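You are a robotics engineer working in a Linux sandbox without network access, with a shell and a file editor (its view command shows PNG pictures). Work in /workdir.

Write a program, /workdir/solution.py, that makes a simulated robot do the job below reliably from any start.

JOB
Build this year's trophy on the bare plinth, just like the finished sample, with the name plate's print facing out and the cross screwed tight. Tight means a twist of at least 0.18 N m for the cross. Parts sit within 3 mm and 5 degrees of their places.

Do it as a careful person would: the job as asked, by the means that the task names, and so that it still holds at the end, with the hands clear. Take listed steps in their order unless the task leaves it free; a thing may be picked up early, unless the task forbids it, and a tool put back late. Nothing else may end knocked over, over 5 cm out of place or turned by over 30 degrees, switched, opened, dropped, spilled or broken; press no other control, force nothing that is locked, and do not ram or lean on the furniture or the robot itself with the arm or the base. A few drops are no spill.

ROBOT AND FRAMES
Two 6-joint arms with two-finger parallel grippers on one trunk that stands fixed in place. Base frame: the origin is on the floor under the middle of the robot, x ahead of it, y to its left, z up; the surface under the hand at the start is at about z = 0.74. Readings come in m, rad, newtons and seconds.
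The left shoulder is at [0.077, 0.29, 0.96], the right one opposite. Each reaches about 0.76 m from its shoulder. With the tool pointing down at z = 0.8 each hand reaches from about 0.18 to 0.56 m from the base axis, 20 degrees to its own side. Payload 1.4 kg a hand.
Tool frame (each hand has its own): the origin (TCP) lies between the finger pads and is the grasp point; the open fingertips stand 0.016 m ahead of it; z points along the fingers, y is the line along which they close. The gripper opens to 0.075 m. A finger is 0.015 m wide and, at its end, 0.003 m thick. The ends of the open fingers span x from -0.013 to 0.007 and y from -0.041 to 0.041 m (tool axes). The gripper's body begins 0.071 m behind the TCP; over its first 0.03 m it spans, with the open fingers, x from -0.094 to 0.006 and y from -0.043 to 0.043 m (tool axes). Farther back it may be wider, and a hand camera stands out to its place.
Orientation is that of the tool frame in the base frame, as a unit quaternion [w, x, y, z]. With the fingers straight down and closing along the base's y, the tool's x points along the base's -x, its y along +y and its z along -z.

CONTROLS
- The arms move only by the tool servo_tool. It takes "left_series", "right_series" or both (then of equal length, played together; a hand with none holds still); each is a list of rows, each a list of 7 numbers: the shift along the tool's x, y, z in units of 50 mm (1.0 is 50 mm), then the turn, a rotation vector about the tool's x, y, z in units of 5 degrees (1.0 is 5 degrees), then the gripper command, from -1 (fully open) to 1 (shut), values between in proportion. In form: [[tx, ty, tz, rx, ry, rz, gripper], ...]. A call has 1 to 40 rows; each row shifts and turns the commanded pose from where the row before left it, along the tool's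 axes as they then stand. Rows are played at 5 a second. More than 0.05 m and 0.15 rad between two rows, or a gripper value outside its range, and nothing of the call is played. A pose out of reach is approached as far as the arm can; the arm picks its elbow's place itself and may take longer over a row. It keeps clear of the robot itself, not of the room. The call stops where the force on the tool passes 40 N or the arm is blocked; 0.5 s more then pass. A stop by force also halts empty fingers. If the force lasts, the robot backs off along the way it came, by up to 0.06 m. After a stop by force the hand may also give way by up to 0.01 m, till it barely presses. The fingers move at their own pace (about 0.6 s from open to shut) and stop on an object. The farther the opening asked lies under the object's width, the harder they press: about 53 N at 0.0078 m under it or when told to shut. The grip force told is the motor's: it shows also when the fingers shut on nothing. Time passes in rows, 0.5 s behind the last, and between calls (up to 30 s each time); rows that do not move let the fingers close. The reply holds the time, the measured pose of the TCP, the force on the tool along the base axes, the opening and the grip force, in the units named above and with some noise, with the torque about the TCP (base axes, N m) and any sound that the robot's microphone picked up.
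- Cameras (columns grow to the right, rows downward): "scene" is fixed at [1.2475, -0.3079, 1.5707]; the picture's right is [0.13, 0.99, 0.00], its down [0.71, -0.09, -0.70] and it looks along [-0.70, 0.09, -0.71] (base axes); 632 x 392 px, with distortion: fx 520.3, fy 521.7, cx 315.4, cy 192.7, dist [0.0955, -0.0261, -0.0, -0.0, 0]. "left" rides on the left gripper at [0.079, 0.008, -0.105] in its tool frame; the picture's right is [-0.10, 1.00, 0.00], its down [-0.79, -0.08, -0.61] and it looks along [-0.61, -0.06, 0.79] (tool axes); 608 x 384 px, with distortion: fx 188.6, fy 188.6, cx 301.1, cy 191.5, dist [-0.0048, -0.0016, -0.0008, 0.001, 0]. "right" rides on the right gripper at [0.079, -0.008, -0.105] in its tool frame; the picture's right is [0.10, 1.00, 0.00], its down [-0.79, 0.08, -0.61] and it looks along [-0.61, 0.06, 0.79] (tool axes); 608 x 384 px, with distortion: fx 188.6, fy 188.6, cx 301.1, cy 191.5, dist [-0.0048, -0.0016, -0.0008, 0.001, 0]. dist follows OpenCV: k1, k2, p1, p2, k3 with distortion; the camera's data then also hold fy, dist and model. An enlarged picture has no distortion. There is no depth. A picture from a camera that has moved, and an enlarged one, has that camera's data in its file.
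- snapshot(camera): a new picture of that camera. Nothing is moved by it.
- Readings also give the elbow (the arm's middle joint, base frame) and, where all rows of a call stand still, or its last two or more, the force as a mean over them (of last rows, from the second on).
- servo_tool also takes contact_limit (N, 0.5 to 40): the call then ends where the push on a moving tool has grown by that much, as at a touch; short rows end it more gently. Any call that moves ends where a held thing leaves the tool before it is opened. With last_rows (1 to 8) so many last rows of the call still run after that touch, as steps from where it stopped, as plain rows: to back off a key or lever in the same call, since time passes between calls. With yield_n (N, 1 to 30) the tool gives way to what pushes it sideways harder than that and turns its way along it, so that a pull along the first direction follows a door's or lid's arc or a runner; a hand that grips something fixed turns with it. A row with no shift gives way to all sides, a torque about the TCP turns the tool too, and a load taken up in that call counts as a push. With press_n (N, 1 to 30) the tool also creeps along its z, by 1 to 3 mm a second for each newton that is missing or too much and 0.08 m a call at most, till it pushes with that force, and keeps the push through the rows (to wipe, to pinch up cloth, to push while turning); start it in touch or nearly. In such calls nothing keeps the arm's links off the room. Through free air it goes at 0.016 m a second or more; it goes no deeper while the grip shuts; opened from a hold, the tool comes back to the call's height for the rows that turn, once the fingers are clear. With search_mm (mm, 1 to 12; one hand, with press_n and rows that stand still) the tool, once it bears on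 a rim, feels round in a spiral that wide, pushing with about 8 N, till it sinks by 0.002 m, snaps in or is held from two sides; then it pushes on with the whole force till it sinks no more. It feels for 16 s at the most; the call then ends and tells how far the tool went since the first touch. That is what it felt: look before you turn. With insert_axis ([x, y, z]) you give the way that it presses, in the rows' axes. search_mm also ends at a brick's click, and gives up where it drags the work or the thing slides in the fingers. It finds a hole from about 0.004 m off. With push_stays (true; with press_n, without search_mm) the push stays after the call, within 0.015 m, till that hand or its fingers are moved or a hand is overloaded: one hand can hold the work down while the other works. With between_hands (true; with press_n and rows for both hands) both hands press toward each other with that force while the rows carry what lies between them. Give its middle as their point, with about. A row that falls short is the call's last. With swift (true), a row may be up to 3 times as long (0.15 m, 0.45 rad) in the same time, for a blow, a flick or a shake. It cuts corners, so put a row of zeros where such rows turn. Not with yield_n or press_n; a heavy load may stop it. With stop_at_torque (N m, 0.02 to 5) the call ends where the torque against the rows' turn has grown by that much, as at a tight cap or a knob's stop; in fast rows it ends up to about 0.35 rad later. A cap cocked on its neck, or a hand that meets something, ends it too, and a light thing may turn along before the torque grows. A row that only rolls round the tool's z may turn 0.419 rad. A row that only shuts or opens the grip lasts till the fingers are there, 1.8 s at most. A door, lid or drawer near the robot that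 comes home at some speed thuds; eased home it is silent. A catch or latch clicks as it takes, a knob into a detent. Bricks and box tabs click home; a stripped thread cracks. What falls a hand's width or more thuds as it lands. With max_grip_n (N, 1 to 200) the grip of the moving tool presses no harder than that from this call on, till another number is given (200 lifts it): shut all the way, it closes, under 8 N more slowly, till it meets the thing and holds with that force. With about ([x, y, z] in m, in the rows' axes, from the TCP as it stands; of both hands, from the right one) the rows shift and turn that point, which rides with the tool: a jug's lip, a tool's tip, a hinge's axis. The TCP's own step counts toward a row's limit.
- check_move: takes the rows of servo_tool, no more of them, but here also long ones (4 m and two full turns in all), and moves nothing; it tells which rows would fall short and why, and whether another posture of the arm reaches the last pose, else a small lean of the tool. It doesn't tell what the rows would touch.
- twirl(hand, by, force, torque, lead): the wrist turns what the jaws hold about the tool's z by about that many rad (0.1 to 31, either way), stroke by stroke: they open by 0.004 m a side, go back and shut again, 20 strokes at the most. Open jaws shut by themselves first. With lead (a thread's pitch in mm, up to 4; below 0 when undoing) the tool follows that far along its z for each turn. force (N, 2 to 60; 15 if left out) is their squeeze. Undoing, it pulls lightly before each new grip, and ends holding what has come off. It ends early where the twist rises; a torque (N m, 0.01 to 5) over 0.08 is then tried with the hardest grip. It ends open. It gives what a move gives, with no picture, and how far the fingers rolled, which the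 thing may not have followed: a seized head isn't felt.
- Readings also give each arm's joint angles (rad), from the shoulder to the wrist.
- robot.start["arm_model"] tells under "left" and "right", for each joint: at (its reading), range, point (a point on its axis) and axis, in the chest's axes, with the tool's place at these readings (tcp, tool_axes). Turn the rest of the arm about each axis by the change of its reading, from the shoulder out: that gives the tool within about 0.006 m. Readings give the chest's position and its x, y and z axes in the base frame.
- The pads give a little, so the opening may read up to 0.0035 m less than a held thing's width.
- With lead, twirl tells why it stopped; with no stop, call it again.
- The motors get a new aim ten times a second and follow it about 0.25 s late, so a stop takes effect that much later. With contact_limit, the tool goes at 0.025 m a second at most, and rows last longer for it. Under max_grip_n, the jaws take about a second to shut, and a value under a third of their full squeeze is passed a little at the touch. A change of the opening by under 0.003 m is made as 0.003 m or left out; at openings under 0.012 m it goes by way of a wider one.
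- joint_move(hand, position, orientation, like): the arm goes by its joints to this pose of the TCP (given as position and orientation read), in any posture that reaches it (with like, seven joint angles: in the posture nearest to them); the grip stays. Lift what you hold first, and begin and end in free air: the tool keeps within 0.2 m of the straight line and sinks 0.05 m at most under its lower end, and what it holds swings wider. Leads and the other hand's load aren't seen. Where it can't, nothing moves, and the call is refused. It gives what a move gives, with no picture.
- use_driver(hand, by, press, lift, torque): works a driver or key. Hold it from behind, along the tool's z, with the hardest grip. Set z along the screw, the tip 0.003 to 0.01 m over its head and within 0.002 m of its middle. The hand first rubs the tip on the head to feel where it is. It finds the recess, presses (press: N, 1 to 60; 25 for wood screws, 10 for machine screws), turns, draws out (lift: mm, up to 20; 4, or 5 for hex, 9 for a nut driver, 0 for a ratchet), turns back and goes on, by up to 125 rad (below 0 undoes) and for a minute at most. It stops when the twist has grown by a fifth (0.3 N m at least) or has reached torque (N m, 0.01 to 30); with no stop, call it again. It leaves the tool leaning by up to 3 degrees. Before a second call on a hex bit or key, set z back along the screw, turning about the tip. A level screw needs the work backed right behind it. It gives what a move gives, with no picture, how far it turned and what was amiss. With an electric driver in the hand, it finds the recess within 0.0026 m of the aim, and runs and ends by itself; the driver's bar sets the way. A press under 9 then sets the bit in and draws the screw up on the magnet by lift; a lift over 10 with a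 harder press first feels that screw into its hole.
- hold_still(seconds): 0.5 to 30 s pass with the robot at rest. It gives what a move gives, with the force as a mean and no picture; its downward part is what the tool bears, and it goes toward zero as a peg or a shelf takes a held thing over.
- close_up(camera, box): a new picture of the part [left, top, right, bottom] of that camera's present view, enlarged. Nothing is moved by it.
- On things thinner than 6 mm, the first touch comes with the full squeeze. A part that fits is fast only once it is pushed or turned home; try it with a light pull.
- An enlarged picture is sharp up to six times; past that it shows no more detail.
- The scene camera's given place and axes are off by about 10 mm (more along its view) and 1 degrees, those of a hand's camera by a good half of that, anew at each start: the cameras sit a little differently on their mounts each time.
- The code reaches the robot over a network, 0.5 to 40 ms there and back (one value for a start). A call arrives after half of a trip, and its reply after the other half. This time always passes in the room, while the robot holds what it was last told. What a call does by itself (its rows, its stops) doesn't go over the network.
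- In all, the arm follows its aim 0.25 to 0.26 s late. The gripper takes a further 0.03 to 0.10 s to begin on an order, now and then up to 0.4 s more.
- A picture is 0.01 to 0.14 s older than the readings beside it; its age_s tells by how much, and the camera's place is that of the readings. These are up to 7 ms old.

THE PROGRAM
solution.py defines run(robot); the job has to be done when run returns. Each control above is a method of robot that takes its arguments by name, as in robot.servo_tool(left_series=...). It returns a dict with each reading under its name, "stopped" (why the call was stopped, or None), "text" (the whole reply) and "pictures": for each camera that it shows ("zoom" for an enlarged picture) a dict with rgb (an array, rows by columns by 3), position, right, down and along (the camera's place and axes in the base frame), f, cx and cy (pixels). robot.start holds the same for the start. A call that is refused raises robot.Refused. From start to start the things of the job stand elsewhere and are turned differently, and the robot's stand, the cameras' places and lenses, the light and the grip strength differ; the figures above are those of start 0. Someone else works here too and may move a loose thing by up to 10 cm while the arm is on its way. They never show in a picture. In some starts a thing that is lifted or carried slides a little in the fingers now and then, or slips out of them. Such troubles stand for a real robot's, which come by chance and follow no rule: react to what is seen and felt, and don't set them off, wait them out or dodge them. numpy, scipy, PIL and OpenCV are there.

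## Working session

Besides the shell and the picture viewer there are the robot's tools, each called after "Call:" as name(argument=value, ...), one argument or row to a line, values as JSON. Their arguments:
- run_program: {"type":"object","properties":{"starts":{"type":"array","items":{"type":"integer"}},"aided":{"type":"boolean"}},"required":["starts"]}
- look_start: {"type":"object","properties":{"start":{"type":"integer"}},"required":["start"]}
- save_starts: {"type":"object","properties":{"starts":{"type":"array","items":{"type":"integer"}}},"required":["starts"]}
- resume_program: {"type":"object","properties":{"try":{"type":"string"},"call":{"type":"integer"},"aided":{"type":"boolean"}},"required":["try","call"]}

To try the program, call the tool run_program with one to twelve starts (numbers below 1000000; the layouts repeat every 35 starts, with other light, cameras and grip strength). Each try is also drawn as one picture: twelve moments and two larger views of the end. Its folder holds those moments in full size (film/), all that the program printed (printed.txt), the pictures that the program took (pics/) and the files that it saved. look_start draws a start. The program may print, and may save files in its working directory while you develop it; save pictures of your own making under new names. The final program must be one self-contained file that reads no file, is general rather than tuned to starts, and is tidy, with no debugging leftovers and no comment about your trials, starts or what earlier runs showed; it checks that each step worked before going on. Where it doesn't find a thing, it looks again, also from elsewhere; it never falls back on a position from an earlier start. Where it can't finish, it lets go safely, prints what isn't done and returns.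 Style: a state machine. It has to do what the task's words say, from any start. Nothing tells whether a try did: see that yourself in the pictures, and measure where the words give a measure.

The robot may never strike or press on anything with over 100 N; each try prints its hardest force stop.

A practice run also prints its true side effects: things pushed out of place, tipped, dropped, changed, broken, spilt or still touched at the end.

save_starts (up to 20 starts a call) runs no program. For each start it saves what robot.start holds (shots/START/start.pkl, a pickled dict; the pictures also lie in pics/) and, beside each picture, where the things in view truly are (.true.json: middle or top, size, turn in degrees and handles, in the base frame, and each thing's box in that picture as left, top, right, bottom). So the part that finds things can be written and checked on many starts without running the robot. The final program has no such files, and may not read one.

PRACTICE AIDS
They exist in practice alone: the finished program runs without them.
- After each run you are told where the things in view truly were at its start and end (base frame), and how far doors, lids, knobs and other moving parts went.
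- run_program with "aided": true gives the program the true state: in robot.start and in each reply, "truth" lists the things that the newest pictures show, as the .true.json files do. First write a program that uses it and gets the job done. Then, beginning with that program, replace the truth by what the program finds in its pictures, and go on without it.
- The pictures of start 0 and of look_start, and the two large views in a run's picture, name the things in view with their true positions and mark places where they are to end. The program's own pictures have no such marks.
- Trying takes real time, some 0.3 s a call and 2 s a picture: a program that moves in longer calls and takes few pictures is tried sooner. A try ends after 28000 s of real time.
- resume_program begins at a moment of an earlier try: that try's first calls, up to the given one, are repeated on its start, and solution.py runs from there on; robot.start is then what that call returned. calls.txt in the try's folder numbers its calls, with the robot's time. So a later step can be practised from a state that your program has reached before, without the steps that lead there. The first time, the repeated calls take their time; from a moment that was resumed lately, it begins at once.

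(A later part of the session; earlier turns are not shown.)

Call:
run_program(
  starts=[0,12,15,31],
  aided=true,
)

```text
start 0: the program ran to its end; ended at 508 s after 561 calls; force stops 0; side effects: cup plate is still touched; picture: runs/038_start0/film.png
truly, at the start (base frame, m): round foot middle [0.448, -0.371, 0.747], turned 161.0 degrees; large ring middle [0.664, 0.072, 0.745], turned 93.0 degrees; cone middle [0.407, 0.161, 0.753], turned 31.0 degrees; medium ring middle [0.462, -0.129, 0.745], turned 49.0 degrees; stem middle [0.577, -0.161, 0.757], turned 103.0 degrees; small ring middle [0.506, 0.206, 0.745], turned 122.0 degrees; collar middle [0.516, 0.111, 0.747], turned -33.0 degrees; neck middle [0.677, 0.006, 0.747], turned 152.0 degrees; crown middle [0.401, 0.229, 0.756], turned -101.0 degrees; name plate middle [0.57, -0.271, 0.76], turned -93.0 degrees; cross middle [0.34, 0.019, 0.748], turned 64.0 degrees; plate holder middle [0.57, -0.271, 0.746], turned -93.0 degrees; bare plinth middle [0.52, -0.01, 0.84], turned -90.0 degrees
truly, at the end (base frame, m): round foot middle [0.448, -0.371, 0.747], turned 161.0 degrees; large ring middle [0.664, 0.072, 0.745], turned 93.0 degrees; cone middle [0.407, 0.161, 0.753], turned 31.0 degrees; medium ring middle [0.462, -0.129, 0.745], turned 49.0 degrees; stem middle [0.577, -0.161, 0.757], turned 103.0 degrees; small ring middle [0.506, 0.206, 0.745], turned 122.0 degrees; collar middle [0.516, 0.111, 0.747], turned -33.0 degrees; neck middle [0.677, 0.006, 0.747], turned 152.0 degrees; crown middle [0.401, 0.229, 0.756], turned -101.0 degrees; name plate middle [0.473, -0.011, 0.788], turned -85.0 degrees; cross middle [0.34, 0.019, 0.748], turned 64.0 degrees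; bare plinth middle [0.52, -0.01, 0.84], turned -90.0 degrees; plate holder middle [0.57, -0.271, 0.746], turned -93.0 degrees; finished trophy middle [0.805, 0.129, 0.857], turned -75.0 degrees; sample sign middle [0.753, 0.28, 0.76], turned -90.0 degrees
[65] measure name plate 0.97 0.95 [-0.1 -0.   0.  -0.4 -3.1 -1.2]
272[66] slot 1.00 1.00 miss [-0.4  1.5 39.   3.7 -4.6  9.1]
275[67] slot 0.97 0.99 miss [-1.  -0.2  8.7 -1.9  1.3 -0. ]
278[67] settle 3
279[68] slot 0.96 0.91 miss [-0.6 -0.   3.1 -4.4 15.2 -0.1]
282[69] slot 0.99 0.87 miss [ 0.2  0.6 -1.6 -4.1 15.9  0. ]
Trouble in INSERT_PLATE: the name plate did not go into its slot
282[69] == RECOVER name plate
286[69] == ROUTE name plate
287[70] measure name plate 0.98 0.94 [  0.1   0.1   0.2  -1.9 -18.7  -4.8]
287[70] == INSERT_PLATE name plate
292[71] measure name plate 0.97 0.95 [ 0.1 -0.1 -0.1 -0.1  4.3 -0.8]
293[72] slot 1.00 1.00 miss [ 1.7  3.5 40.8  2.4  5.3  9.9]
296[73] slot 0.91 0.99 miss [ 0.3  1.3  9.9  3.6 -0.9  3.8]
308[73] settle 12
309[74] slot 0.89 0.91 miss [ -3.1  -0.2   3.6  -9.4  15.1 -14.5]
325[74] settle 16
326[75] slot 0.88 0.91 miss [ -0.2  -0.    1.9 -25.7   5.6 -45.5]
357[75] settle -1
358[76] slot 0.70 0.91 miss [ -0.3   1.    2.7 -43.5  10.4  -4.7]
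367[76] settle 9
368[77] slot 0.89 0.93 miss [ -0.3  -0.3   2.  -17.8  -3.9 -26.6]
375[77] settle 7
376[78] slot 0.77 0.92 miss [ -1.5   0.    2.7 -20.1  -2.6 -29.9]
382[78] settle 6
383[79] slot 0.69 0.92 miss [ -2.3  -0.2   3.2 -12.8   7.9 -20.6]
410[79] settle 27
411[80] slot 0.63 0.93 miss [ -0.5   0.6   2.2 -10.8   5.9 -16.3]
415[80] settle 4
Trouble in INSERT_PLATE: the name plate did not come to rest over its slot
415[80] == RECOVER name plate
419[80] == ROUTE name plate
420[81] measure name plate 0.55 0.92 [  5.2  -0.1  -0.8 -24.6  15.2  46.1]
420[81] == INSERT_PLATE name plate
425[82] measure name plate 0.98 0.94 [  3.2  -0.   -0.8  15.  -34.4 106.1]
426[83] slot 1.00 1.00 miss [  4.4   2.1  37.6  17.  -34.7 116.9]
429[84] slot 0.90 0.99 miss [ 0.6  0.3 10.6  1.7 -2.9  8. ]
431[84] settle 2
432[85] slot 0.90 0.92 miss [-2.4  1.   4.6  0.9  8.8  1.2]
454[85] settle 22
455[86] slot 0.99 0.93 miss [ 2.3 -0.   3.1 -6.1 -9.5 -4.7]
472[86] settle 17
473[87] slot 0.91 0.91 miss [ -2.6  -0.2   3.3 -12.2   8.7 -19.8]
478[87] settle 5
479[88] slot 0.83 0.92 miss [ -1.9   0.1   2.9 -22.2   6.4 -37.8]
488[88] settle 9
489[89] slot 0.77 0.92 miss [ -2.9   0.5   3.6 -15.8  25.4 -25.8]
520[89] settle -1
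521[90] slot 0.72 0.95 miss [  5.4  -0.4   2.7 -43.8   6.7   4.5]
529[90] settle 8
530[91] slot 0.77 0.92 miss [ -2.    0.    4.2  -7.   -1.9 -11.5]
561[91] settle -1
Trouble in INSERT_PLATE: the name plate did not come to rest over its slot
561[91] == RECOVER name plate
real time 542

start 12: the program ran to its end; ended at 500 s after 545 calls; force stops 0; side effects: cup plate is still touched; picture: runs/038_start12/film.png
truly, at the start (base frame, m): round foot middle [0.328, -0.244, 0.747], turned 104.0 degrees; large ring middle [0.431, -0.047, 0.745], turned 84.0 degrees; cone middle [0.303, 0.209, 0.753], turned -66.0 degrees; medium ring middle [0.366, -0.141, 0.745], turned -37.0 degrees; stem middle [0.561, -0.151, 0.757], turned -152.0 degrees; small ring middle [0.298, 0.135, 0.745], turned -9.0 degrees; collar middle [0.391, 0.263, 0.747], turned 57.0 degrees; neck middle [0.262, -0.153, 0.747], turned -3.0 degrees; crown middle [0.52, 0.343, 0.756], turned -102.0 degrees; name plate middle [0.434, -0.233, 0.76], turned -80.0 degrees; cross middle [0.58, -0.065, 0.748], turned -155.0 degrees; bare plinth middle [0.47, 0.09, 0.84], turned -90.0 degrees; plate holder middle [0.434, -0.233, 0.746], turned -80.0 degrees; finished trophy middle [0.672, 0.215, 0.857], turned -66.0 degrees; sample sign middle [0.702, 0.38, 0.76], turned -90.0 degrees
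truly, at the end (base frame, m): round foot middle [0.328, -0.244, 0.747], turned 104.0 degrees; large ring middle [0.431, -0.047, 0.745], turned 84.0 degrees; cone middle [0.303, 0.209, 0.753], turned -66.0 degrees; medium ring middle [0.366, -0.141, 0.745], turned -37.0 degrees; stem middle [0.561, -0.151, 0.757], turned -152.0 degrees; small ring middle [0.298, 0.135, 0.745], turned -9.0 degrees; collar middle [0.391, 0.263, 0.747], turned 57.0 degrees; neck middle [0.262, -0.153, 0.747], turned -3.0 degrees; crown middle [0.52, 0.343, 0.756], turned -102.0 degrees; name plate middle [0.42, 0.093, 0.787], turned -91.0 degrees; cross middle [0.58, -0.065, 0.748], turned -155.0 degrees; bare plinth middle [0.47, 0.09, 0.84], turned -90.0 degrees; finished trophy middle [0.672, 0.215, 0.857], turned -66.0 degrees; plate holder middle [0.435, -0.233, 0.746], turned -80.0 degrees; sample sign middle [0.702, 0.38, 0.76], turned -90.0 degrees
 -20.2]
290[66] settle -1
291[67] slot 0.91 0.89 miss [ -0.5   0.9   1.8 -21.9   8.7 -10.9]
322[67] settle -1
323[68] slot 0.82 0.90 miss [  0.6   0.3   2.9 -18.4  15.3 -19.4]
354[68] settle -1
355[69] slot 0.73 0.89 miss [ -2.1   1.7   3.  -22.5  42.4 -25.3]
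386[69] settle -1
387[70] slot 0.78 0.90 miss [  0.3  -1.    1.5 -11.5   4.9 -15.4]
406[70] settle 19
407[71] slot 0.80 0.89 miss [ -0.6   0.1   2.  -16.7  15.4 -23.2]
438[71] settle -1
Trouble in INSERT_PLATE: the name plate did not come to rest over its slot
438[71] == RECOVER name plate
442[71] == ROUTE name plate
443[72] measure name plate 0.99 0.96 [  2.   -0.6   0.1   7.3 -77.2 114.9]
443[72] == INSERT_PLATE name plate
448[73] measure name plate 0.99 0.93 [ 0.  -0.  -0.   2.2 -1.3  4.6]
449[74] slot 1.00 1.00 miss [ 2.7  2.3 42.4  5.9 -4.8 13. ]
452[75] slot 0.96 0.97 miss [ 0.6 -1.   8.9 -7.4 -4.1 -0.2]
456[75] settle 4
457[76] slot 1.00 0.88 miss [ -1.    1.2   2.6 -12.6  40.7 -22.9]
472[76] settle 15
473[77] slot 0.89 0.88 miss [-1.6  0.3  2.8  4.9 16.6  7.7]
484[77] settle 11
485[78] slot 1.00 0.92 miss [  2.7  -0.7   3.2   5.3 -21.3  -0.7]
489[78] settle 4
490[79] slot 0.98 0.89 miss [-0.6  0.7  2.2 16.8 -3.8  8.6]
493[80] slot 1.00 0.85 miss [-0.2  1.4 -1.  15.6 -1.2  0.8]
Trouble in INSERT_PLATE: the name plate did not go into its slot
493[80] == RECOVER name plate
497[80] == ROUTE name plate
498[81] measure name plate 0.97 0.92 [  0.1   0.    0.1   3.2 -14.5  10. ]
498[81] == INSERT_PLATE name plate
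503[82] measure name plate 0.99 0.92 [ 0.  -0.1 -0.  -0.5  0.4 -0.6]
504[83] slot 1.00 0.99 miss [ 2.9  3.2 41.9  5.9 -9.4  3.6]
507[84] slot 0.96 0.97 miss [ 0.5  2.4  9.6  5.8 -0.8  2.8]
510[84] settle 3
511[85] slot 0.98 0.90 miss [ 0.3 -0.7  3.1 -9.8 12.9  0.5]
514[86] slot 1.00 0.90 miss [ 0.7  0.7 -0.9 -6.8 16.3 -0.9]
Trouble in INSERT_PLATE: the name plate did not go into its slot
514[86] == RECOVER name plate
518[86] == ROUTE name plate
519[87] measure name plate 0.98 0.91 [  0.1   0.1   0.2   0.1 -15.7  -0.5]
519[87] == INSERT_PLATE name plate
524[88] measure name plate 0.97 0.92 [ 0.2 -0.1 -0.2 -0.7  7.2 -0.4]
525[89] slot 1.00 1.00 miss [ 1.   0.9 39.7 -2.4  4.3  3.5]
528[90] slot 0.98 0.98 miss [ 0.7  0.2  9.8 -0.2 -8.3 -2.7]
541[90] settle 13
542[91] slot 0.99 0.90 miss [ -0.6   0.4   1.6  -4.   11.5 -11.3]
545[92] slot 1.00 0.89 miss [  1.7   3.2  -0.5   6.9   5.  -13.1]
Trouble in INSERT_PLATE: the name plate did not go into its slot
545[92] == RECOVER name plate
real time 514

start 15: the program ran to its end; ended at 752 s after 573 calls; force stops 0; side effects: none; picture: runs/038_start15/film.png
truly, at the start (base frame, m): round foot middle [0.402, -0.38, 0.747], turned -31.0 degrees; large ring middle [0.497, -0.073, 0.745], turned -100.0 degrees; cone middle [0.236, 0.08, 0.753], turned 116.0 degrees; medium ring middle [0.182, -0.044, 0.745], turned -115.0 degrees; stem middle [0.413, -0.194, 0.757], turned 121.0 degrees; small ring middle [0.304, 0.167, 0.745], turned 59.0 degrees; collar middle [0.362, 0.186, 0.747], turned 149.0 degrees; neck middle [0.266, -0.209, 0.747], turned -107.0 degrees; crown middle [0.302, 0.319, 0.756], turned 9.0 degrees; name plate middle [0.522, -0.225, 0.76], turned -64.0 degrees; cross middle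 [0.325, -0.114, 0.748], turned -94.0 degrees; bare plinth middle [0.37, 0.04, 0.84], turned -90.0 degrees; plate holder middle [0.522, -0.225, 0.746], turned -64.0 degrees; finished trophy middle [0.654, 0.147, 0.857], turned -115.0 degrees; sample sign middle [0.603, 0.33, 0.76], turned -90.0 degrees
truly, at the end (base frame, m): round foot middle [0.378, 0.04, 0.777], turned 28.0 degrees; large ring middle [0.378, 0.04, 0.789], turned -80.0 degrees; cone middle [0.378, 0.039, 0.807], turned 172.0 degrees; medium ring middle [0.182, -0.044, 0.745], turned -115.0 degrees; stem middle [0.413, -0.194, 0.757], turned 121.0 degrees; small ring middle [0.304, 0.167, 0.745], turned 59.0 degrees; collar middle [0.362, 0.186, 0.747], turned 149.0 degrees; neck middle [0.266, -0.209, 0.747], turned -107.0 degrees; crown middle [0.302, 0.319, 0.756], turned 9.0 degrees; name plate middle [0.318, 0.04, 0.778], turned -90.0 degrees; cross middle [0.325, -0.114, 0.748], turned -94.0 degrees; plate holder middle [0.522, -0.225, 0.746], turned -64.0 degrees; bare plinth middle [0.37, 0.04, 0.84], turned -90.0 degrees
[125] pick medium ring right -3.00 3.42 29.06 0.05
495[126] gone medium ring
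495[126] == CHOOSE medium ring
501[128] identify [('medium ring', 0.5), ('cross', 0.19)]
501[128] clutter [ 0.2  -0.05  0.79  0.02  0.02  1.26  0.  ]
501[128] survey left [0.14 0.09 1.08] 982.00 7 [[0.19476847382264412, -0.04317147500645416]]
507[130] identify [('medium ring', 0.94), ('small ring', 0.31)]
507[130] survey right [ 0.18 -0.26  1.07] 201.85 8 
507[130] == PICK medium ring
507[130] pick medium ring right -3.00 3.38 28.88 0.05
511[131] gone medium ring
511[131] == CHOOSE medium ring
517[133] identify [('medium ring', 0.93), ('small ring', 0.3)]
517[133] survey right [ 0.17 -0.23  1.12] 1012.00 8 
517[133] == PICK medium ring
517[133] pick medium ring right -3.00 3.33 28.90 0.05
521[134] gone medium ring
521[134] == CHOOSE medium ring
527[136] identify [('medium ring', 0.73), ('small ring', 0.27)]
527[136] clutter [ 0.19 -0.04  0.79  0.02  0.02  0.03  0.  ]
527[136] survey right [ 0.15 -0.16  1.08] 1064.00 7 [[0.1905751332245283, -0.042192763988150056]]
533[138] identify [('medium ring', 0.75), ('neck', 0.31)]
533[138] clutter [ 0.19 -0.05  0.8   0.03  0.02  1.3   0.  ]
533[138] survey left [0.16 0.23 1.12] 130.65 7 [[0.19251137232022905, -0.04341420148507988]]
539[140] identify [('medium ring', 0.88), ('small ring', 0.18)]
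539[140] survey right [ 0.21 -0.19  1.13] 70.02 8 
539[140] == PICK medium ring
539[140] pick medium ring right -3.00 3.17 28.70 0.05
543[141] gone medium ring
543[141] == CHOOSE medium ring
549[143] identify [('medium ring', 0.5)]
549[143] clutter [ 0.19 -0.04  0.79  0.02  0.02  0.37  0.  ]
549[143] survey right [ 0.13 -0.09  1.1 ] 948.00 7 [[0.19462869418193707, -0.044245304847576994]]
555[145] identify [('medium ring', 0.86)]
555[145] survey left [0.19 0.05 1.08] 209.30 8 
555[145] == PICK medium ring
555[145] pick medium ring right -3.00 3.17 28.74 0.05
561[146] gone medium ring
561[146] == CHOOSE medium ring
567[148] identify [('medium ring', 0.91)]
567[148] survey right [ 0.17 -0.16  1.09] 1058.00 8 
567[148] == PICK medium ring
567[148] pick medium ring right -3.00 3.48 29.03 0.05
571[149] gone medium ring
571[149] == CHOOSE medium ring
571[149] == FINISH medium ring
Not done: the medium ring is not in its place; the stem is not in its place; the small ring is not in its place; the collar is not in its place; the neck is not in its place; the crown is not in its place; the cross is not in its place; the cross is not screwed tight
real time 764

start 31: the program ran to its end; ended at 2006 s after 1687 calls; force stops 0; side effects: none; picture: runs/038_start31/film.png
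truly, at the start (base frame, m): round foot middle [0.485, -0.288, 0.747], turned 157.0 degrees; large ring middle [0.297, -0.227, 0.745], turned 73.0 degrees; cone middle [0.258, 0.097, 0.753], turned 151.0 degrees; medium ring middle [0.608, -0.002, 0.745], turned -14.0 degrees; stem middle [0.521, -0.163, 0.757], turned -64.0 degrees; small ring middle [0.29, 0.176, 0.745], turned -167.0 degrees; collar middle [0.4, 0.108, 0.747], turned 118.0 degrees; neck middle [0.272, -0.087, 0.747], turned -178.0 degrees; crown middle [0.212, 0.007, 0.756], turned 128.0 degrees; name plate middle [0.584, -0.38, 0.76], turned -119.0 degrees; cross middle [0.531, 0.075, 0.748], turned 36.0 degrees; plate holder middle [0.584, -0.38, 0.746], turned -119.0 degrees
truly, at the end (base frame, m): round foot middle [0.428, -0.06, 0.777], turned -172.0 degrees; large ring middle [0.428, -0.061, 0.789], turned 43.0 degrees; cone middle [0.428, -0.06, 0.807], turned -168.0 degrees; medium ring middle [0.428, -0.06, 0.824], turned -31.0 degrees; stem middle [0.429, -0.06, 0.846], turned -59.0 degrees; small ring middle [0.429, -0.06, 0.868], turned -157.0 degrees; collar middle [0.429, -0.06, 0.88], turned 110.0 degrees; neck middle [0.428, -0.06, 0.894], turned 134.0 degrees; crown middle [0.428, -0.06, 0.917], turned -121.0 degrees; name plate middle [0.368, -0.059, 0.778], turned -90.0 degrees; cross middle [0.428, -0.06, 0.952], turned -103.0 degrees; bare plinth middle [0.42, -0.06, 0.84], turned -90.0 degrees
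  0.3  2.9 -0.9  1.4]
1535[291] stroke 15 -4.96 -95.12 8.90 [0.06 0.07 0.11 0.06 0.1  0.   0.   0.   0.   0.  ] 161.99
1540[292] measure cross 0.93 0.92 [-0.1 -0.5  0.2  2.1  1.5 20.9]
1558[292] stroke 12 -4.18 -95.40 8.90 [ 0.09  0.13  0.07  0.07  0.08  0.    0.   -0.1   0.    0.  ] 161.87
1563[293] measure cross 0.98 0.89 [ 0.2  0.2  0.7 -0.3  1.7  5. ]
1588[293] stroke 19 -4.85 -95.39 8.90 [0.08 0.07 0.11 0.09 0.06 0.   0.   0.   0.   0.  ] 161.70
1593[294] measure cross 0.95 0.92 [ 0.3  0.4  0.2 -2.8 -2.  22.9]
1617[294] stroke 18 -4.61 -95.11 8.90 [0.08 0.11 0.14 0.21 0.19 0.   0.   0.   0.   0.  ] 161.41
1622[295] measure cross 0.98 0.89 [-0.3 -0.5  0.1  1.3 -2.   6.7]
1639[295] stroke 11 -4.38 -94.10 8.90 [0.27 0.33 0.36 0.35 0.44 0.   0.   0.   0.1  0.1 ] 160.84
      truth [([0.428, -0.06, 0.952], -90.0, 0), ([0.42, -0.06, 0.84], -90.0, 0)]
1645[296] measure cross 0.97 0.91 [ 0.2  0.2  0.3  3.1  0.3 55.7]
1654[296] stroke 7 -1.36 -18.32 8.90 [0.66 0.3 ] 160.72
      truth [([0.428, -0.06, 0.952], -103.0, 0), ([0.42, -0.06, 0.84], -90.0, 0)]
1661[296] == INSPECT cross
1663[296] watch 360 2.47 [ 0.22 -0.08 -0.1 ] 65.11
1666[297] plinth 0.94 [-0.47  1.4   0.8  -3.96  8.44 -1.43]
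1667[298] measure name plate 0.54 0.90 [ 1.3 -0.4 -2.1  1.2 -7.8  1.8]
1667[298] print -0.49 1197.70 False 0.22
1668[299] measure round foot 0.71 0.65 [ -0.4  -0.6  -0.4  -0.2  -8.4 -10. ]
1669[300] measure large ring 0.68 0.41 [  0.5  -1.4  -1.1  -7.1 -12.8 -15.5]
1670[301] measure cone 0.62 0.72 [ 0.  -0.6 -0.6  3.  -2.3  7.9]
1671[302] measure medium ring 0.69 0.47 [ -0.1  -0.1  -1.5  -2.8  -5.8 -10.8]
1672[303] measure stem 0.67 0.85 [ 0.2 -0.5 -1.1  3.3 -0.1  1.3]
1673[304] measure small ring 0.52 0.24 [ 0.2 -0.5 -1.5  0.7 -2.4 -2.5]
1674[305] measure collar 0.77 0.76 [ -0.5  -0.7  -0.7  -1.5 -12.2  29.1]
1675[306] measure neck 0.46 0.50 [-0.4 -0.7 -2.1 -0.1 -1.6  0.4]
1676[307] measure crown 0.72 0.85 [-1.1 -0.7 -1.3  0.3 -8.3 -3.5]
1677[308] measure cross 0.97 0.91 [ 0.9 -1.2 -0.7  1.   0.2 57.1]
1679[308] watch 447 2.32 [ 0.18  0.1  -0.09] 110.95
1682[309] plinth 1.00 [ 0.35 -1.3   1.24  0.92  0.72 -9.01]
1683[310] measure name plate 0.95 0.97 [  1.    1.3  -0.6   5.5 -26.1   4.5]
1683[310] print -0.36 931.69 False 0.19
1684[311] measure small ring 0.48 0.21 [-0.   0.1 -0.2 -2.  -1.1 -4.2]
1685[312] measure neck 0.42 0.48 [-0.3  0.6 -1.   1.1  0.2 -2.9]
1685[312] == FINISH cross
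Not done: the small ring is not in its place; the neck is not in its place
real time 3908
```

```bash
cd /workdir && ls runs | tail -20 && wc -l dev/*.py | tail -70
```

```text
033_start15
033_start17
033_start9
034_start0
034_start1
034_start12
034_start9
035_start0
035_start1
035_start12
035_start3
035_start4
035_start9
036_start0
037_start1
037_start12
038_start0
038_start12
038_start15
038_start31
     9 dev/e20.py
    17 dev/e21.py
    19 dev/e22.py
    43 dev/e23.py
    42 dev/e3.py
    60 dev/e4.py
    24 dev/e5.py
    19 dev/e6.py
    26 dev/e7.py
    18 dev/e8.py
    27 dev/e9.py
   326 dev/e_arm.py
     8 dev/ed.py
   260 dev/f_find.py
   247 dev/g_plan.py
   272 dev/h_sight.py
   483 dev/i_job.py
    38 dev/kin0.py
    95 dev/old_job.py
    24 dev/t1.py
    26 dev/t10.py
    37 dev/t11.py
    14 dev/t12.py
    53 dev/t13.py
    15 dev/t14.py
    26 dev/t15.py
    12 dev/t16.py
    11 dev/t17.py
     7 dev/t18.py
    10 dev/t19.py
    26 dev/t2.py
    20 dev/t20.py
    24 dev/t21.py
    15 dev/t22.py
    35 dev/t23.py
     8 dev/t24.py
    20 dev/t25.py
    18 dev/t26.py
    12 dev/t27.py
    28 dev/t28.py
    21 dev/t29.py
     5 dev/t3.py
    26 dev/t30.py
    19 dev/t31.py
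    27 dev/t32.py
    30 dev/t33.py
    16 dev/t34.py
    23 dev/t35.py
    37 dev/t36.py
     9 dev/t37.py
    15 dev/t38.py
    11 dev/t39.py
    11 dev/t4.py
    35 dev/t40.py
    14 dev/t41.py
    15 dev/t42.py
     8 dev/t43.py
    15 dev/t44.py
     8 dev/t45.py
    14 dev/t46.py
    26 dev/t5.py
    18 dev/t6.py
    18 dev/t7.py
    23 dev/t8.py
    41 dev/t9.py
    15 dev/util.py
    16 dev/x_common.py
    46 dev/x_dev.py
    22 dev/x_truth.py
  3972 total
```

```bash
cd /workdir && grep weigh runs/038_*/printed.txt | cut -c1-220
```

```text
runs/038_start0/printed.txt:   weigh name plate model 0.56 J3,J4: [-0.66  0.66]
runs/038_start12/printed.txt:   weigh name plate model 0.56 J3,J4: [-0.59  1.07]
runs/038_start15/printed.txt:   weigh name plate model 0.56 J3,J4: [-1.23  1.28]
runs/038_start15/printed.txt:   weigh round foot model 0.86 J3,J4: [-1.5   0.48]
runs/038_start15/printed.txt:   weigh large ring model 1.28 J3,J4: [0.47 1.47]
runs/038_start15/printed.txt:   weigh cone model 0.58 J3,J4: [-1.39  1.15]
runs/038_start31/printed.txt:   weigh name plate model 0.56 J3,J4: [-0.53  1.14]
runs/038_start31/printed.txt:   weigh round foot model 0.86 J3,J4: [-1.29  0.44]
runs/038_start31/printed.txt:   weigh large ring model 1.28 J3,J4: [1.21 0.98]
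runs/038_start31/printed.txt:   weigh cone model 0.58 J3,J4: [0.16 0.08]
runs/038_start31/printed.txt:   weigh medium ring model 0.70 J3,J4: [0.11 0.57]
runs/038_start31/printed.txt:   weigh stem model 0.31 J3,J4: [-0.43  0.24]
runs/038_start31/printed.txt:   weigh small ring model 0.34 J3,J4: [-0.57  0.29]
runs/038_start31/printed.txt:   weigh collar model 0.30 J3,J4: [-1.64  0.34]
runs/038_start31/printed.txt:   weigh neck model 0.27 J3,J4: [-0.74  0.46]
runs/038_start31/printed.txt:   weigh crown model 0.55 J3,J4: [-1.27  0.32]
runs/038_start31/printed.txt:   weigh cross model 0.67 J3,J4: [-2.    1.21]
runs/038_start31/printed.txt:   weigh cross model 0.67 J3,J4: [-3.88  0.2 ]
```

```bash
cd /workdir && wc -l dev/[a-i]_*.py && cat dev/a_geo.py dev/e_arm.py
```

```text
    91 dev/a_geo.py
   104 dev/b_shapes.py
   212 dev/c_view.py
   136 dev/d_body.py
   326 dev/e_arm.py
   260 dev/f_find.py
   247 dev/g_plan.py
   272 dev/h_sight.py
   483 dev/i_job.py
  2131 total
from collections import Counter, namedtuple
from contextlib import suppress
from enum import Enum, auto

import cv2
import numpy as np
from scipy.optimize import least_squares
from scipy.spatial import ConvexHull
from scipy.spatial.distance import cdist
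from scipy.spatial.transform import Rotation

MM = 0.001
DEG = np.pi / 180
UP = np.array([0.0, 0.0, 1.0])


# ---------------------------------------------------------------- geometry

def turn(vector):
    """Rotation matrix of a rotation vector."""
    return cv2.Rodrigues(np.asarray(vector, float))[0]


def turn_vector(matrix):
    return Rotation.from_matrix(matrix).as_rotvec()


def pose(rotation=None, position=(0, 0, 0)):
    result = np.eye(4)
    if rotation is not None:
        result[:3, :3] = rotation
    result[:3, 3] = position
    return result


def standing(x, y, z, yaw=0.0):
    return pose(turn([0, 0, yaw]), (x, y, z))


def inverse(frame):
    return pose(frame[:3, :3].T, -frame[:3, :3].T @ frame[:3, 3])


def apply(frame, points):
    return np.asarray(points, float) @ frame[:3, :3].T + frame[:3, 3]


def shifted(frame, shift):
    moved = np.array(frame, float)
    moved[..., :3, 3] += shift
    return moved


def unit(vector):
    return np.asarray(vector, float) / np.linalg.norm(vector)


def wrap(angle):
    return (angle + np.pi) % (2 * np.pi) - np.pi


def angle_between(a, b):
    return float(np.arccos(np.clip(unit(a) @ unit(b), -1, 1)))


def bearing(vector):
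    return float(np.arctan2(vector[1], vector[0]))


def level(heading):
    return np.array([np.cos(heading), np.sin(heading), 0.0])


def leaning(heading, lean):
    """Tool axes with a level closing line and the fingers leaning from straight down toward the heading."""
    return turn([0, 0, heading]) @ turn([0, -lean, 0]) @ np.diag([-1.0, 1.0, -1.0])


def circle(radius, height, count=40):
    angles = np.arange(count) * 2 * np.pi / count
    return np.c_[radius * np.cos(angles), radius * np.sin(angles), np.full(count, height)]


def block(xs, ys, zs):
    return np.array([[x, y, z] for x in xs for y in ys for z in zs]) * MM


def lathe(profile):
    """Convex slices of a turned shape, from (radius, height) pairs in mm."""
    return [np.vstack([circle(*a), circle(*b)]) * MM for a, b in zip(profile, profile[1:]) if b[1] > a[1]]


# ---------------------------------------------------------------- one arm

OWN_BODY = [prism(0.045, 0, 0.85, 0.255, 0.86), prism(-0.01, 0, 2.0, radius=0.04),
            prism(0.06, 0.3, 1.0, radius=0.05), prism(0.06, -0.3, 1.0, radius=0.05)]
ARMS_DISAGREE = 0.015       # how far the two arms' notions of one place may differ
DEAD_BAND = np.array([5, 5, 14, 15, 11, 11]) * 0.001        # how far each motor trails its aim, by friction
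LOADED_BAND = np.array([0, 1.9, 0, 0, 0, 0]) * 0.001        # more of that for each N m on the shoulder
SAG = np.array([0, 0, -6, 1, 0, 0]) * 0.001                 # how far the aim has to lead against gravity
PLAY = np.array([3.3, 1.5, 0.6, 0.4, 2.3, 1.2]) * 0.001     # how far each link trails its motor
STIFFNESS = np.array([80.0, 80, 80, 10, 10, 10])            # N m for each radian between aim and motor
SCATTER = np.array([1.5, 2.5, 2, 2, 1.2, 1.5]) * 0.001      # how unsure the size of a small step is
JOINT_SETS = np.arange(1, 64)[:, None] >> np.arange(6) & 1


class Trouble(Exception):
    """A step did not work; the state machine decides how to go on."""


def camera_pose(picture):
    axes = np.c_[picture["right"], picture["down"], picture["along"]]
    return pose(Rotation.from_matrix(axes).as_matrix(), picture["position"])


def unhidden(eyes, points, centres, radii):
    """For each eye and its point: does the sight line pass clear of the spheres?"""
    lines = points - eyes
    lengths = np.sum(lines ** 2, 1)[:, None]
    along = lines @ centres.T - np.sum(lines * eyes, 1)[:, None]
    away = np.sum(centres ** 2, 1) - 2 * eyes @ centres.T + np.sum(eyes ** 2, 1)[:, None]
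    shares = np.clip(along / lengths, 0, 1)
    return np.all(away - 2 * shares * along + shares ** 2 * lengths > (radii + 0.004) ** 2, axis=1)


def unblocked(eyes, points, obstacles, margin=0.0):
    """For each eye and its point: does the sight line pass clear of the obstacles?"""
    shares = np.linspace(0.03, 0.9, 30)[:, None, None] ** 1.5
    return distances(obstacles, points + shares * (eyes - points)).min(0) > margin


class Arm:
    """Moves one arm through postures and takes pictures with its camera.

    Postures are true joint angles; motors and aim are angles as the robot reads and commands them.
    """

    def __init__(self, robot, side):
        start = robot.start
        self.robot, self.side = robot, side
        self.linkage, self.as_read = (Linkage(start["arm_model"][side], np.array(start["chest position"])) for _ in range(2))
        self.offsets = np.zeros(6)      # true angles less read angles, without load
        self.flex = np.zeros(6)         # more of that for each N m on a joint
        self.links = np.array(start[side + "_joint angles"])[MOVING]
        self.read(start)
        self.aim = self.motors.copy()
        self.grip = -1.0
        self.weight = 0.0               # of what it holds
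        self.load = self.other = None
        picture = start["pictures"][side]
        self.lens = picture["f"], np.array([picture["cx"], picture["cy"]]), np.array(picture["rgb"].shape[1::-1])
        self.mount = inverse(self.as_read.forward(self.motors)) @ camera_pose(picture)
        self.table_colour = None

    def read(self, reply):
        """Takes in a reply. The finely read TCP sharpens the coarsely read joint angles."""
        motors = np.array(reply[self.side + "_joint angles"])[MOVING]
        slopes = self.as_read.jacobian(motors)[:3]
        miss = reply[self.side + "_position"] - self.as_read.forward(motors)[:3, 3]
        self.motors = motors + slopes.T @ np.linalg.solve(slopes @ slopes.T + 0.01 * np.eye(3), miss)
        self.links = np.clip(self.links, self.motors - PLAY, self.motors + PLAY)
        self.opening = reply[self.side + "_gripper_width"]
        self.force = np.array(reply[self.side + "_contact_force"])
        self.twist = reply[self.side + "_ft_torque"][2]
        self.reply = reply

    def bent(self, links):
        """The true posture for the links' read angles."""
        return links + self.offsets + self.flex * self.linkage.weight_torques(links + self.offsets)

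    @property
    def joints(self):
        return self.bent(self.links)

    @property
    def tool(self):
        return self.linkage.forward(self.joints)

    @property
    def camera(self):
        return self.tool @ self.mount

    def sag(self, postures):
        """How far the aim has to lead against gravity."""
        return SAG - self.linkage.weight_torques(postures, self.weight) / STIFFNESS

    def band(self, postures):
        """How far the aim has to lead against friction and play."""
        return DEAD_BAND + PLAY + LOADED_BAND * np.abs(self.linkage.weight_torques(postures))

    @property
    def easy_aim(self):
        """The aim under which no joint creeps on."""
        return self.links + self.sag(self.joints)

    def posture(self, tools):
        return self.linkage.backward(tools)

    def play(self, aims, **options):
        """Plays one row for each aim, more for a long step. Returns why the robot stopped short, or None."""
        chain = [self.aim]
        for aim in aims:
            step = inverse(self.as_read.forward(chain[-1])) @ self.as_read.forward(aim)
            count = 1 + int(max(np.linalg.norm(step[:3, 3]) / 0.047, np.linalg.norm(turn_vector(step[:3, :3])) / 0.143))
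            chain += list(np.linspace(chain[-1], aim, count + 1)[1:])
        for first in range(0, len(chain) - 1, 40):
            tools = self.as_read.forward(chain[first:first + 41])
            steps = [inverse(a) @ b for a, b in zip(tools, tools[1:])]
            rows = [[*(step[:3, 3] / 0.05), *(turn_vector(step[:3, :3]) / (5 * DEG)), self.grip] for step in steps]
            reply = self.robot.servo_tool(**{self.side + "_series": np.array(rows).tolist()}, **options)
            self.read(reply)
            self.aim = chain[first + len(rows)]
            if reply["stopped"] or "commanded pose is now" in reply["text"]:
                self.aim = self.motors.copy()
                return reply["stopped"] or "short"
        return None

    def ease(self):
        """Sets the aim outright to where the arm is, which rows alone cannot do. For free air only."""
        aim = self.easy_aim
        tool = self.as_read.forward(aim)
        try:
            self.read(self.robot.joint_move(
                hand=self.side, position=tool[:3, 3].tolist(), like=self.reply[self.side + "_joint angles"],
                orientation=np.roll(Rotation.from_matrix(tool[:3, :3]).as_quat(), 1).tolist()))
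            self.aim = aim
        except self.robot.Refused:
            self.play([aim])

    def paced(self, corners, stride):
        """Postures along a chain of postures, at most a stride apart, starting and ending gently."""
        fine = np.vstack([np.linspace(a, b, 12, endpoint=False) for a, b in zip(corners, corners[1:])] + [corners[-1]])
        tools = self.linkage.forward(fine)
        shifts = np.linalg.norm(np.diff(tools[:, :3, 3], axis=0), axis=1)
        turns = np.linalg.norm(np.diff(tools[:, :3, :3], axis=0), axis=(1, 2)) / np.sqrt(2)
        cost = np.r_[0, np.cumsum(np.max([shifts / stride, turns / min(0.12, 5 * stride),
                                          np.abs(np.diff(fine, axis=0)).max(1) / 0.16], 0) + 1e-9)]
        count = int(np.ceil(cost[-1]))
        weights = np.ones(count) if count < 4 else np.r_[0.3, 0.7, np.ones(count - 1), 0.6, 0.3, 0.1]
        marks = np.cumsum(weights) / weights.sum() * cost[-1]
        return np.stack([np.interp(marks, cost, fine[:, k]) for k in range(6)], 1)

    def follow(self, postures, stride):
        """Goes through the postures, each motor's aim leading by its friction."""
        if np.any(self.linkage.slack(np.array(postures)) < -0.02):
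            raise Trouble("the %s arm cannot reach that far" % self.side)
        start = self.joints
        path = self.paced(np.vstack([start, postures]), stride)
        bending = self.flex * (self.linkage.weight_torques(path) - self.linkage.weight_torques(start))
        reached, ways, aims = self.links, np.zeros(6), []
        for links, band, sag in zip(self.links + path - start - bending, self.band(path), self.sag(path)):
            moves = np.abs(links - reached) > 0.001
            ways = np.where(moves, np.sign(links - reached), ways)
            reached = np.where(moves, links, reached)
            aims.append(reached + ways * band + sag)
        self.links = np.where(ways, reached - ways, self.links)
        stopped = self.play(aims)
        if stopped:
            raise Trouble("the %s arm was stopped (%s)" % (self.side, stopped))

    def move(self, postures, stride=0.028, free=False):
        """Follows the postures and ends with the aims at ease, so that no joint creeps on."""
        self.follow(postures, stride)
        if free:
            self.ease()
        else:
            self.play([self.easy_aim])

    def press(self, point, force):
        """Pushes with a point of the hand by aiming beyond it, as far as the joints give under that force."""
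        give = self.linkage.jacobian(self.joints, apply(self.tool, point))[:3].T @ force / STIFFNESS
        aim = self.easy_aim + give
        self.play([*np.linspace(self.aim, aim, 8)[1:], aim, aim])

    def glide(self, tools, stride=0.012, free=False):
        """Goes straight from each tool pose to the next."""
        postures = []
        for start, end in zip([self.tool] + tools, tools):
            swing = turn_vector(start[:3, :3].T @ end[:3, :3])
            postures += [self.posture(pose(start[:3, :3] @ turn(share * swing), start[:3, 3] + share * (end - start)[:3, 3]))
                         for share in np.linspace(0.2, 1, 5)]
        self.move(postures, stride, free=free)

    def settle(self, goal, tolerance, point=(0, 0, 0), yaw=0.02):
        """Nudges single joints until a point of the hand and the hand's turn are within tolerance of the goal.

        The aim of a joint that sticks leads a little more each time.
        """
        tolerance = np.r_[tolerance, 0.02, 0.02, yaw]
        ways, leads = np.zeros(6), np.zeros(6)
        for count in range(30):
            tool, joints, step = self.tool, self.joints, np.zeros(6)
            miss = np.r_[apply(goal, point) - apply(tool, point), turn_vector(goal[:3, :3] @ tool[:3, :3].T)] / tolerance
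            if np.linalg.norm(miss[:3]) > (0.8 if ways.any() else 1) or np.linalg.norm(miss[3:]) > 1.5:
                slopes = self.linkage.jacobian(joints, apply(tool, point)) / tolerance[:, None]
                steps = np.array([np.linalg.lstsq(slopes * used, miss, rcond=None)[0] * used for used in JOINT_SETS])
                costs = np.sum((miss - steps @ slopes.T) ** 2, 1) + JOINT_SETS @ np.sum((slopes * SCATTER) ** 2, 0)
                step = steps[np.argmin(costs)]
            elif not ways.any():
                return count
            leads = np.where(np.sign(step) * ways > 0, leads + 0.0025, -0.002)
            ways = np.sign(step)
            if leads.max() > 0.025 or self.linkage.slack(joints + step) < -0.02:
                raise Trouble("the %s hand is held back by something" % self.side)
            aim = self.easy_aim + step + ways * (self.band(joints) + leads)
            self.play(np.linspace(self.aim, aim, 2 + int(np.abs(step).max() / 0.012))[1:])
        self.play([self.easy_aim])
        return -1

    def set_opening(self, opening, **options):
        self.grip = float(np.clip(1 - 2 * opening / WIDEST, -1, 1))
        self.play([self.aim] * 3, **options)

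    def spheres(self, postures, opening=None):
        """The spheres that fill the arm as it is, or with an empty hand of the given opening."""
        return arm_spheres(self.linkage, postures, *((self.opening, self.load) if opening is None else (opening,)))

    def clearance(self, postures, obstacles, opening=None, alone=False):
        """Least distance of arm, hand and load to the obstacles and (unless alone) the other arm, for each posture."""
        centres, radii = self.spheres(postures, opening)
        others = OWN_BODY[:2] + [min(OWN_BODY[2:], key=lambda body: body[1] * self.linkage.base[1])]
        gaps = distances(list(obstacles) + others, centres) - radii
        gaps[:, :-7] = np.minimum(gaps[:, :-7], distances(OWN_BODY[2:], centres[:, :-7]) - radii[:-7])
        if alone:
            return gaps.min(1)
        return np.minimum(gaps.min(1), self.apart(postures, self.other, [self.other.joints], opening))

    def apart(self, postures, other, other_postures, opening=None):
        """For each posture: the least distance to the other arm in any of its postures."""
        centres, radii = self.spheres(postures, opening)
        theirs, their_radii = other.spheres(other_postures)
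        gaps = np.full(centres.shape[:2], np.inf)
        for radius in np.unique(their_radii):
            balls = theirs[:, their_radii == radius].reshape(-1, 3)
            gaps = np.minimum(gaps, cdist(centres.reshape(-1, 3), balls).min(1).reshape(gaps.shape) - radius)
        return (gaps - radii).min(1) - ARMS_DISAGREE

    def finger_covers(self):
        """The fingers in their own camera's frame."""
        return [apply(inverse(self.mount), piece) for piece in fingers(self.opening)]

    def sees(self, postures, points, obstacles=(), opening=None, alone=False):
        """For each posture and point: is the point in the picture, hidden by no hand, arm or obstacle?"""
        cameras = self.linkage.forward(np.atleast_2d(postures)) @ self.mount
        eyes, points = np.broadcast_arrays(cameras[:, None, :3, 3], points)
        local = (points - eyes) @ cameras[:, :3, :3]
        focal, centre, size = self.lens
        pixels = local[..., :2] / np.maximum(local[..., 2:], 0.01) * focal + centre
        seen = np.all((pixels > 10) & (pixels < size - 10), axis=2)
        spheres = hand_spheres(self.opening if opening is None else opening)[:-7]
        seen[seen] = unhidden(0 * local[seen], local[seen], apply(inverse(self.mount), spheres[:, :3]), spheres[:, 3])
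        if not alone:
            centres, radii = self.other.spheres(self.other.joints, self.other.opening)
            seen[seen] = unhidden(eyes[seen], points[seen], centres[0], radii)
        if len(obstacles):
            seen[seen] = unblocked(eyes[seen], points[seen], obstacles)
        return seen

    def route(self, goal, obstacles, margin=0.03):
        """Postures that lead to the goal well clear of the obstacles; the margin is less only near both ends."""
        start = self.joints
        ends = self.linkage.forward(np.array([start, goal]))[:, :3, 3]
        at_ends = self.clearance([start, goal], obstacles)
        if not at_ends[1] > 0:
            raise Trouble("the %s arm has no room where it is to go" % self.side)

        def passable(a, b):
            line = np.linspace(a, b, 3 + int(np.abs(a - b).max() / 0.04))
            away = np.linalg.norm(self.linkage.forward(line)[:, None, :3, 3] - ends, axis=2)
            needed = np.minimum(margin, (at_ends - 0.003 + 0.15 * away).min(1))
            return np.all(self.clearance(line, obstacles) > needed)

        def raised(joints, by):
            return np.maximum(joints - [0, by, 0, 0, 0, 0], self.linkage.limits[:, 0] + 0.05)

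        def lifted(joints, by):
            above = self.linkage.backward(shifted(self.linkage.forward(joints), by * UP))
            return above if self.linkage.slack(above) > 0.03 else raised(joints, 2 * by)

        if passable(start, goal):
            return [goal]
        exits, entries = ([end] + [lifted(end, by) for by in (0.06, 0.13, 0.22)] + [raised(end, by) for by in (0.5, 0.8)]
                          for end in (start, goal))
        random = np.random.default_rng(0)
        for attempt in range(12):
            exits = [q for q in exits if self.linkage.slack(q) > 0.02 and passable(start, q)] + [start]
            entries = [q for q in entries if self.linkage.slack(q) > 0.02 and passable(q, goal)] + [goal]
            pairs = sorted(((a, b) for a in exits for b in entries),
                           key=lambda pair: np.linalg.norm(np.diff([start, *pair, goal], axis=0), axis=1).sum())
            for a, b in pairs[:60]:
                if passable(a, b):
                    return [a, b, goal]
            exits, entries = ([raised(end, 0.4) + random.normal(0, 0.3, 6) for _ in range(10)] for end in (start, goal))
        raise Trouble("no clear way for the %s arm" % self.side)

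    def go(self, goal, obstacles):
        self.move(self.route(goal, obstacles), free=True)

    def look(self, points=None, border=1.25):
        """An enlarged view that takes in the given points; without points, the widest view."""
        local = block((-900, 900), (-900, 900), (100,)) if points is None else apply(inverse(self.camera), points)
        box = zoom_box(self.lens, local, border)
        picture = self.robot.close_up(camera=self.side, box=box)["pictures"]["zoom"]
        view = View(picture, self.camera, self.table_colour)
        self.table_colour = view.table_colour
        note(shot=(self,picture))
        return view


def zoom_box(lens, points, border):
    focal, centre, size = lens
    pixels = np.atleast_2d(points)[:, :2] / np.maximum(np.atleast_2d(points)[:, 2:], 0.01) * focal + centre
    low, high = np.clip(pixels.min(0), 0, size), np.clip(pixels.max(0), 0, size)
    half = size / 2 * np.clip(border * np.max((high - low) / size), 1 / 6, 0.98)
    middle = np.clip((low + high) / 2, half, size - half)
    return np.r_[middle - half, middle + half].tolist()
```

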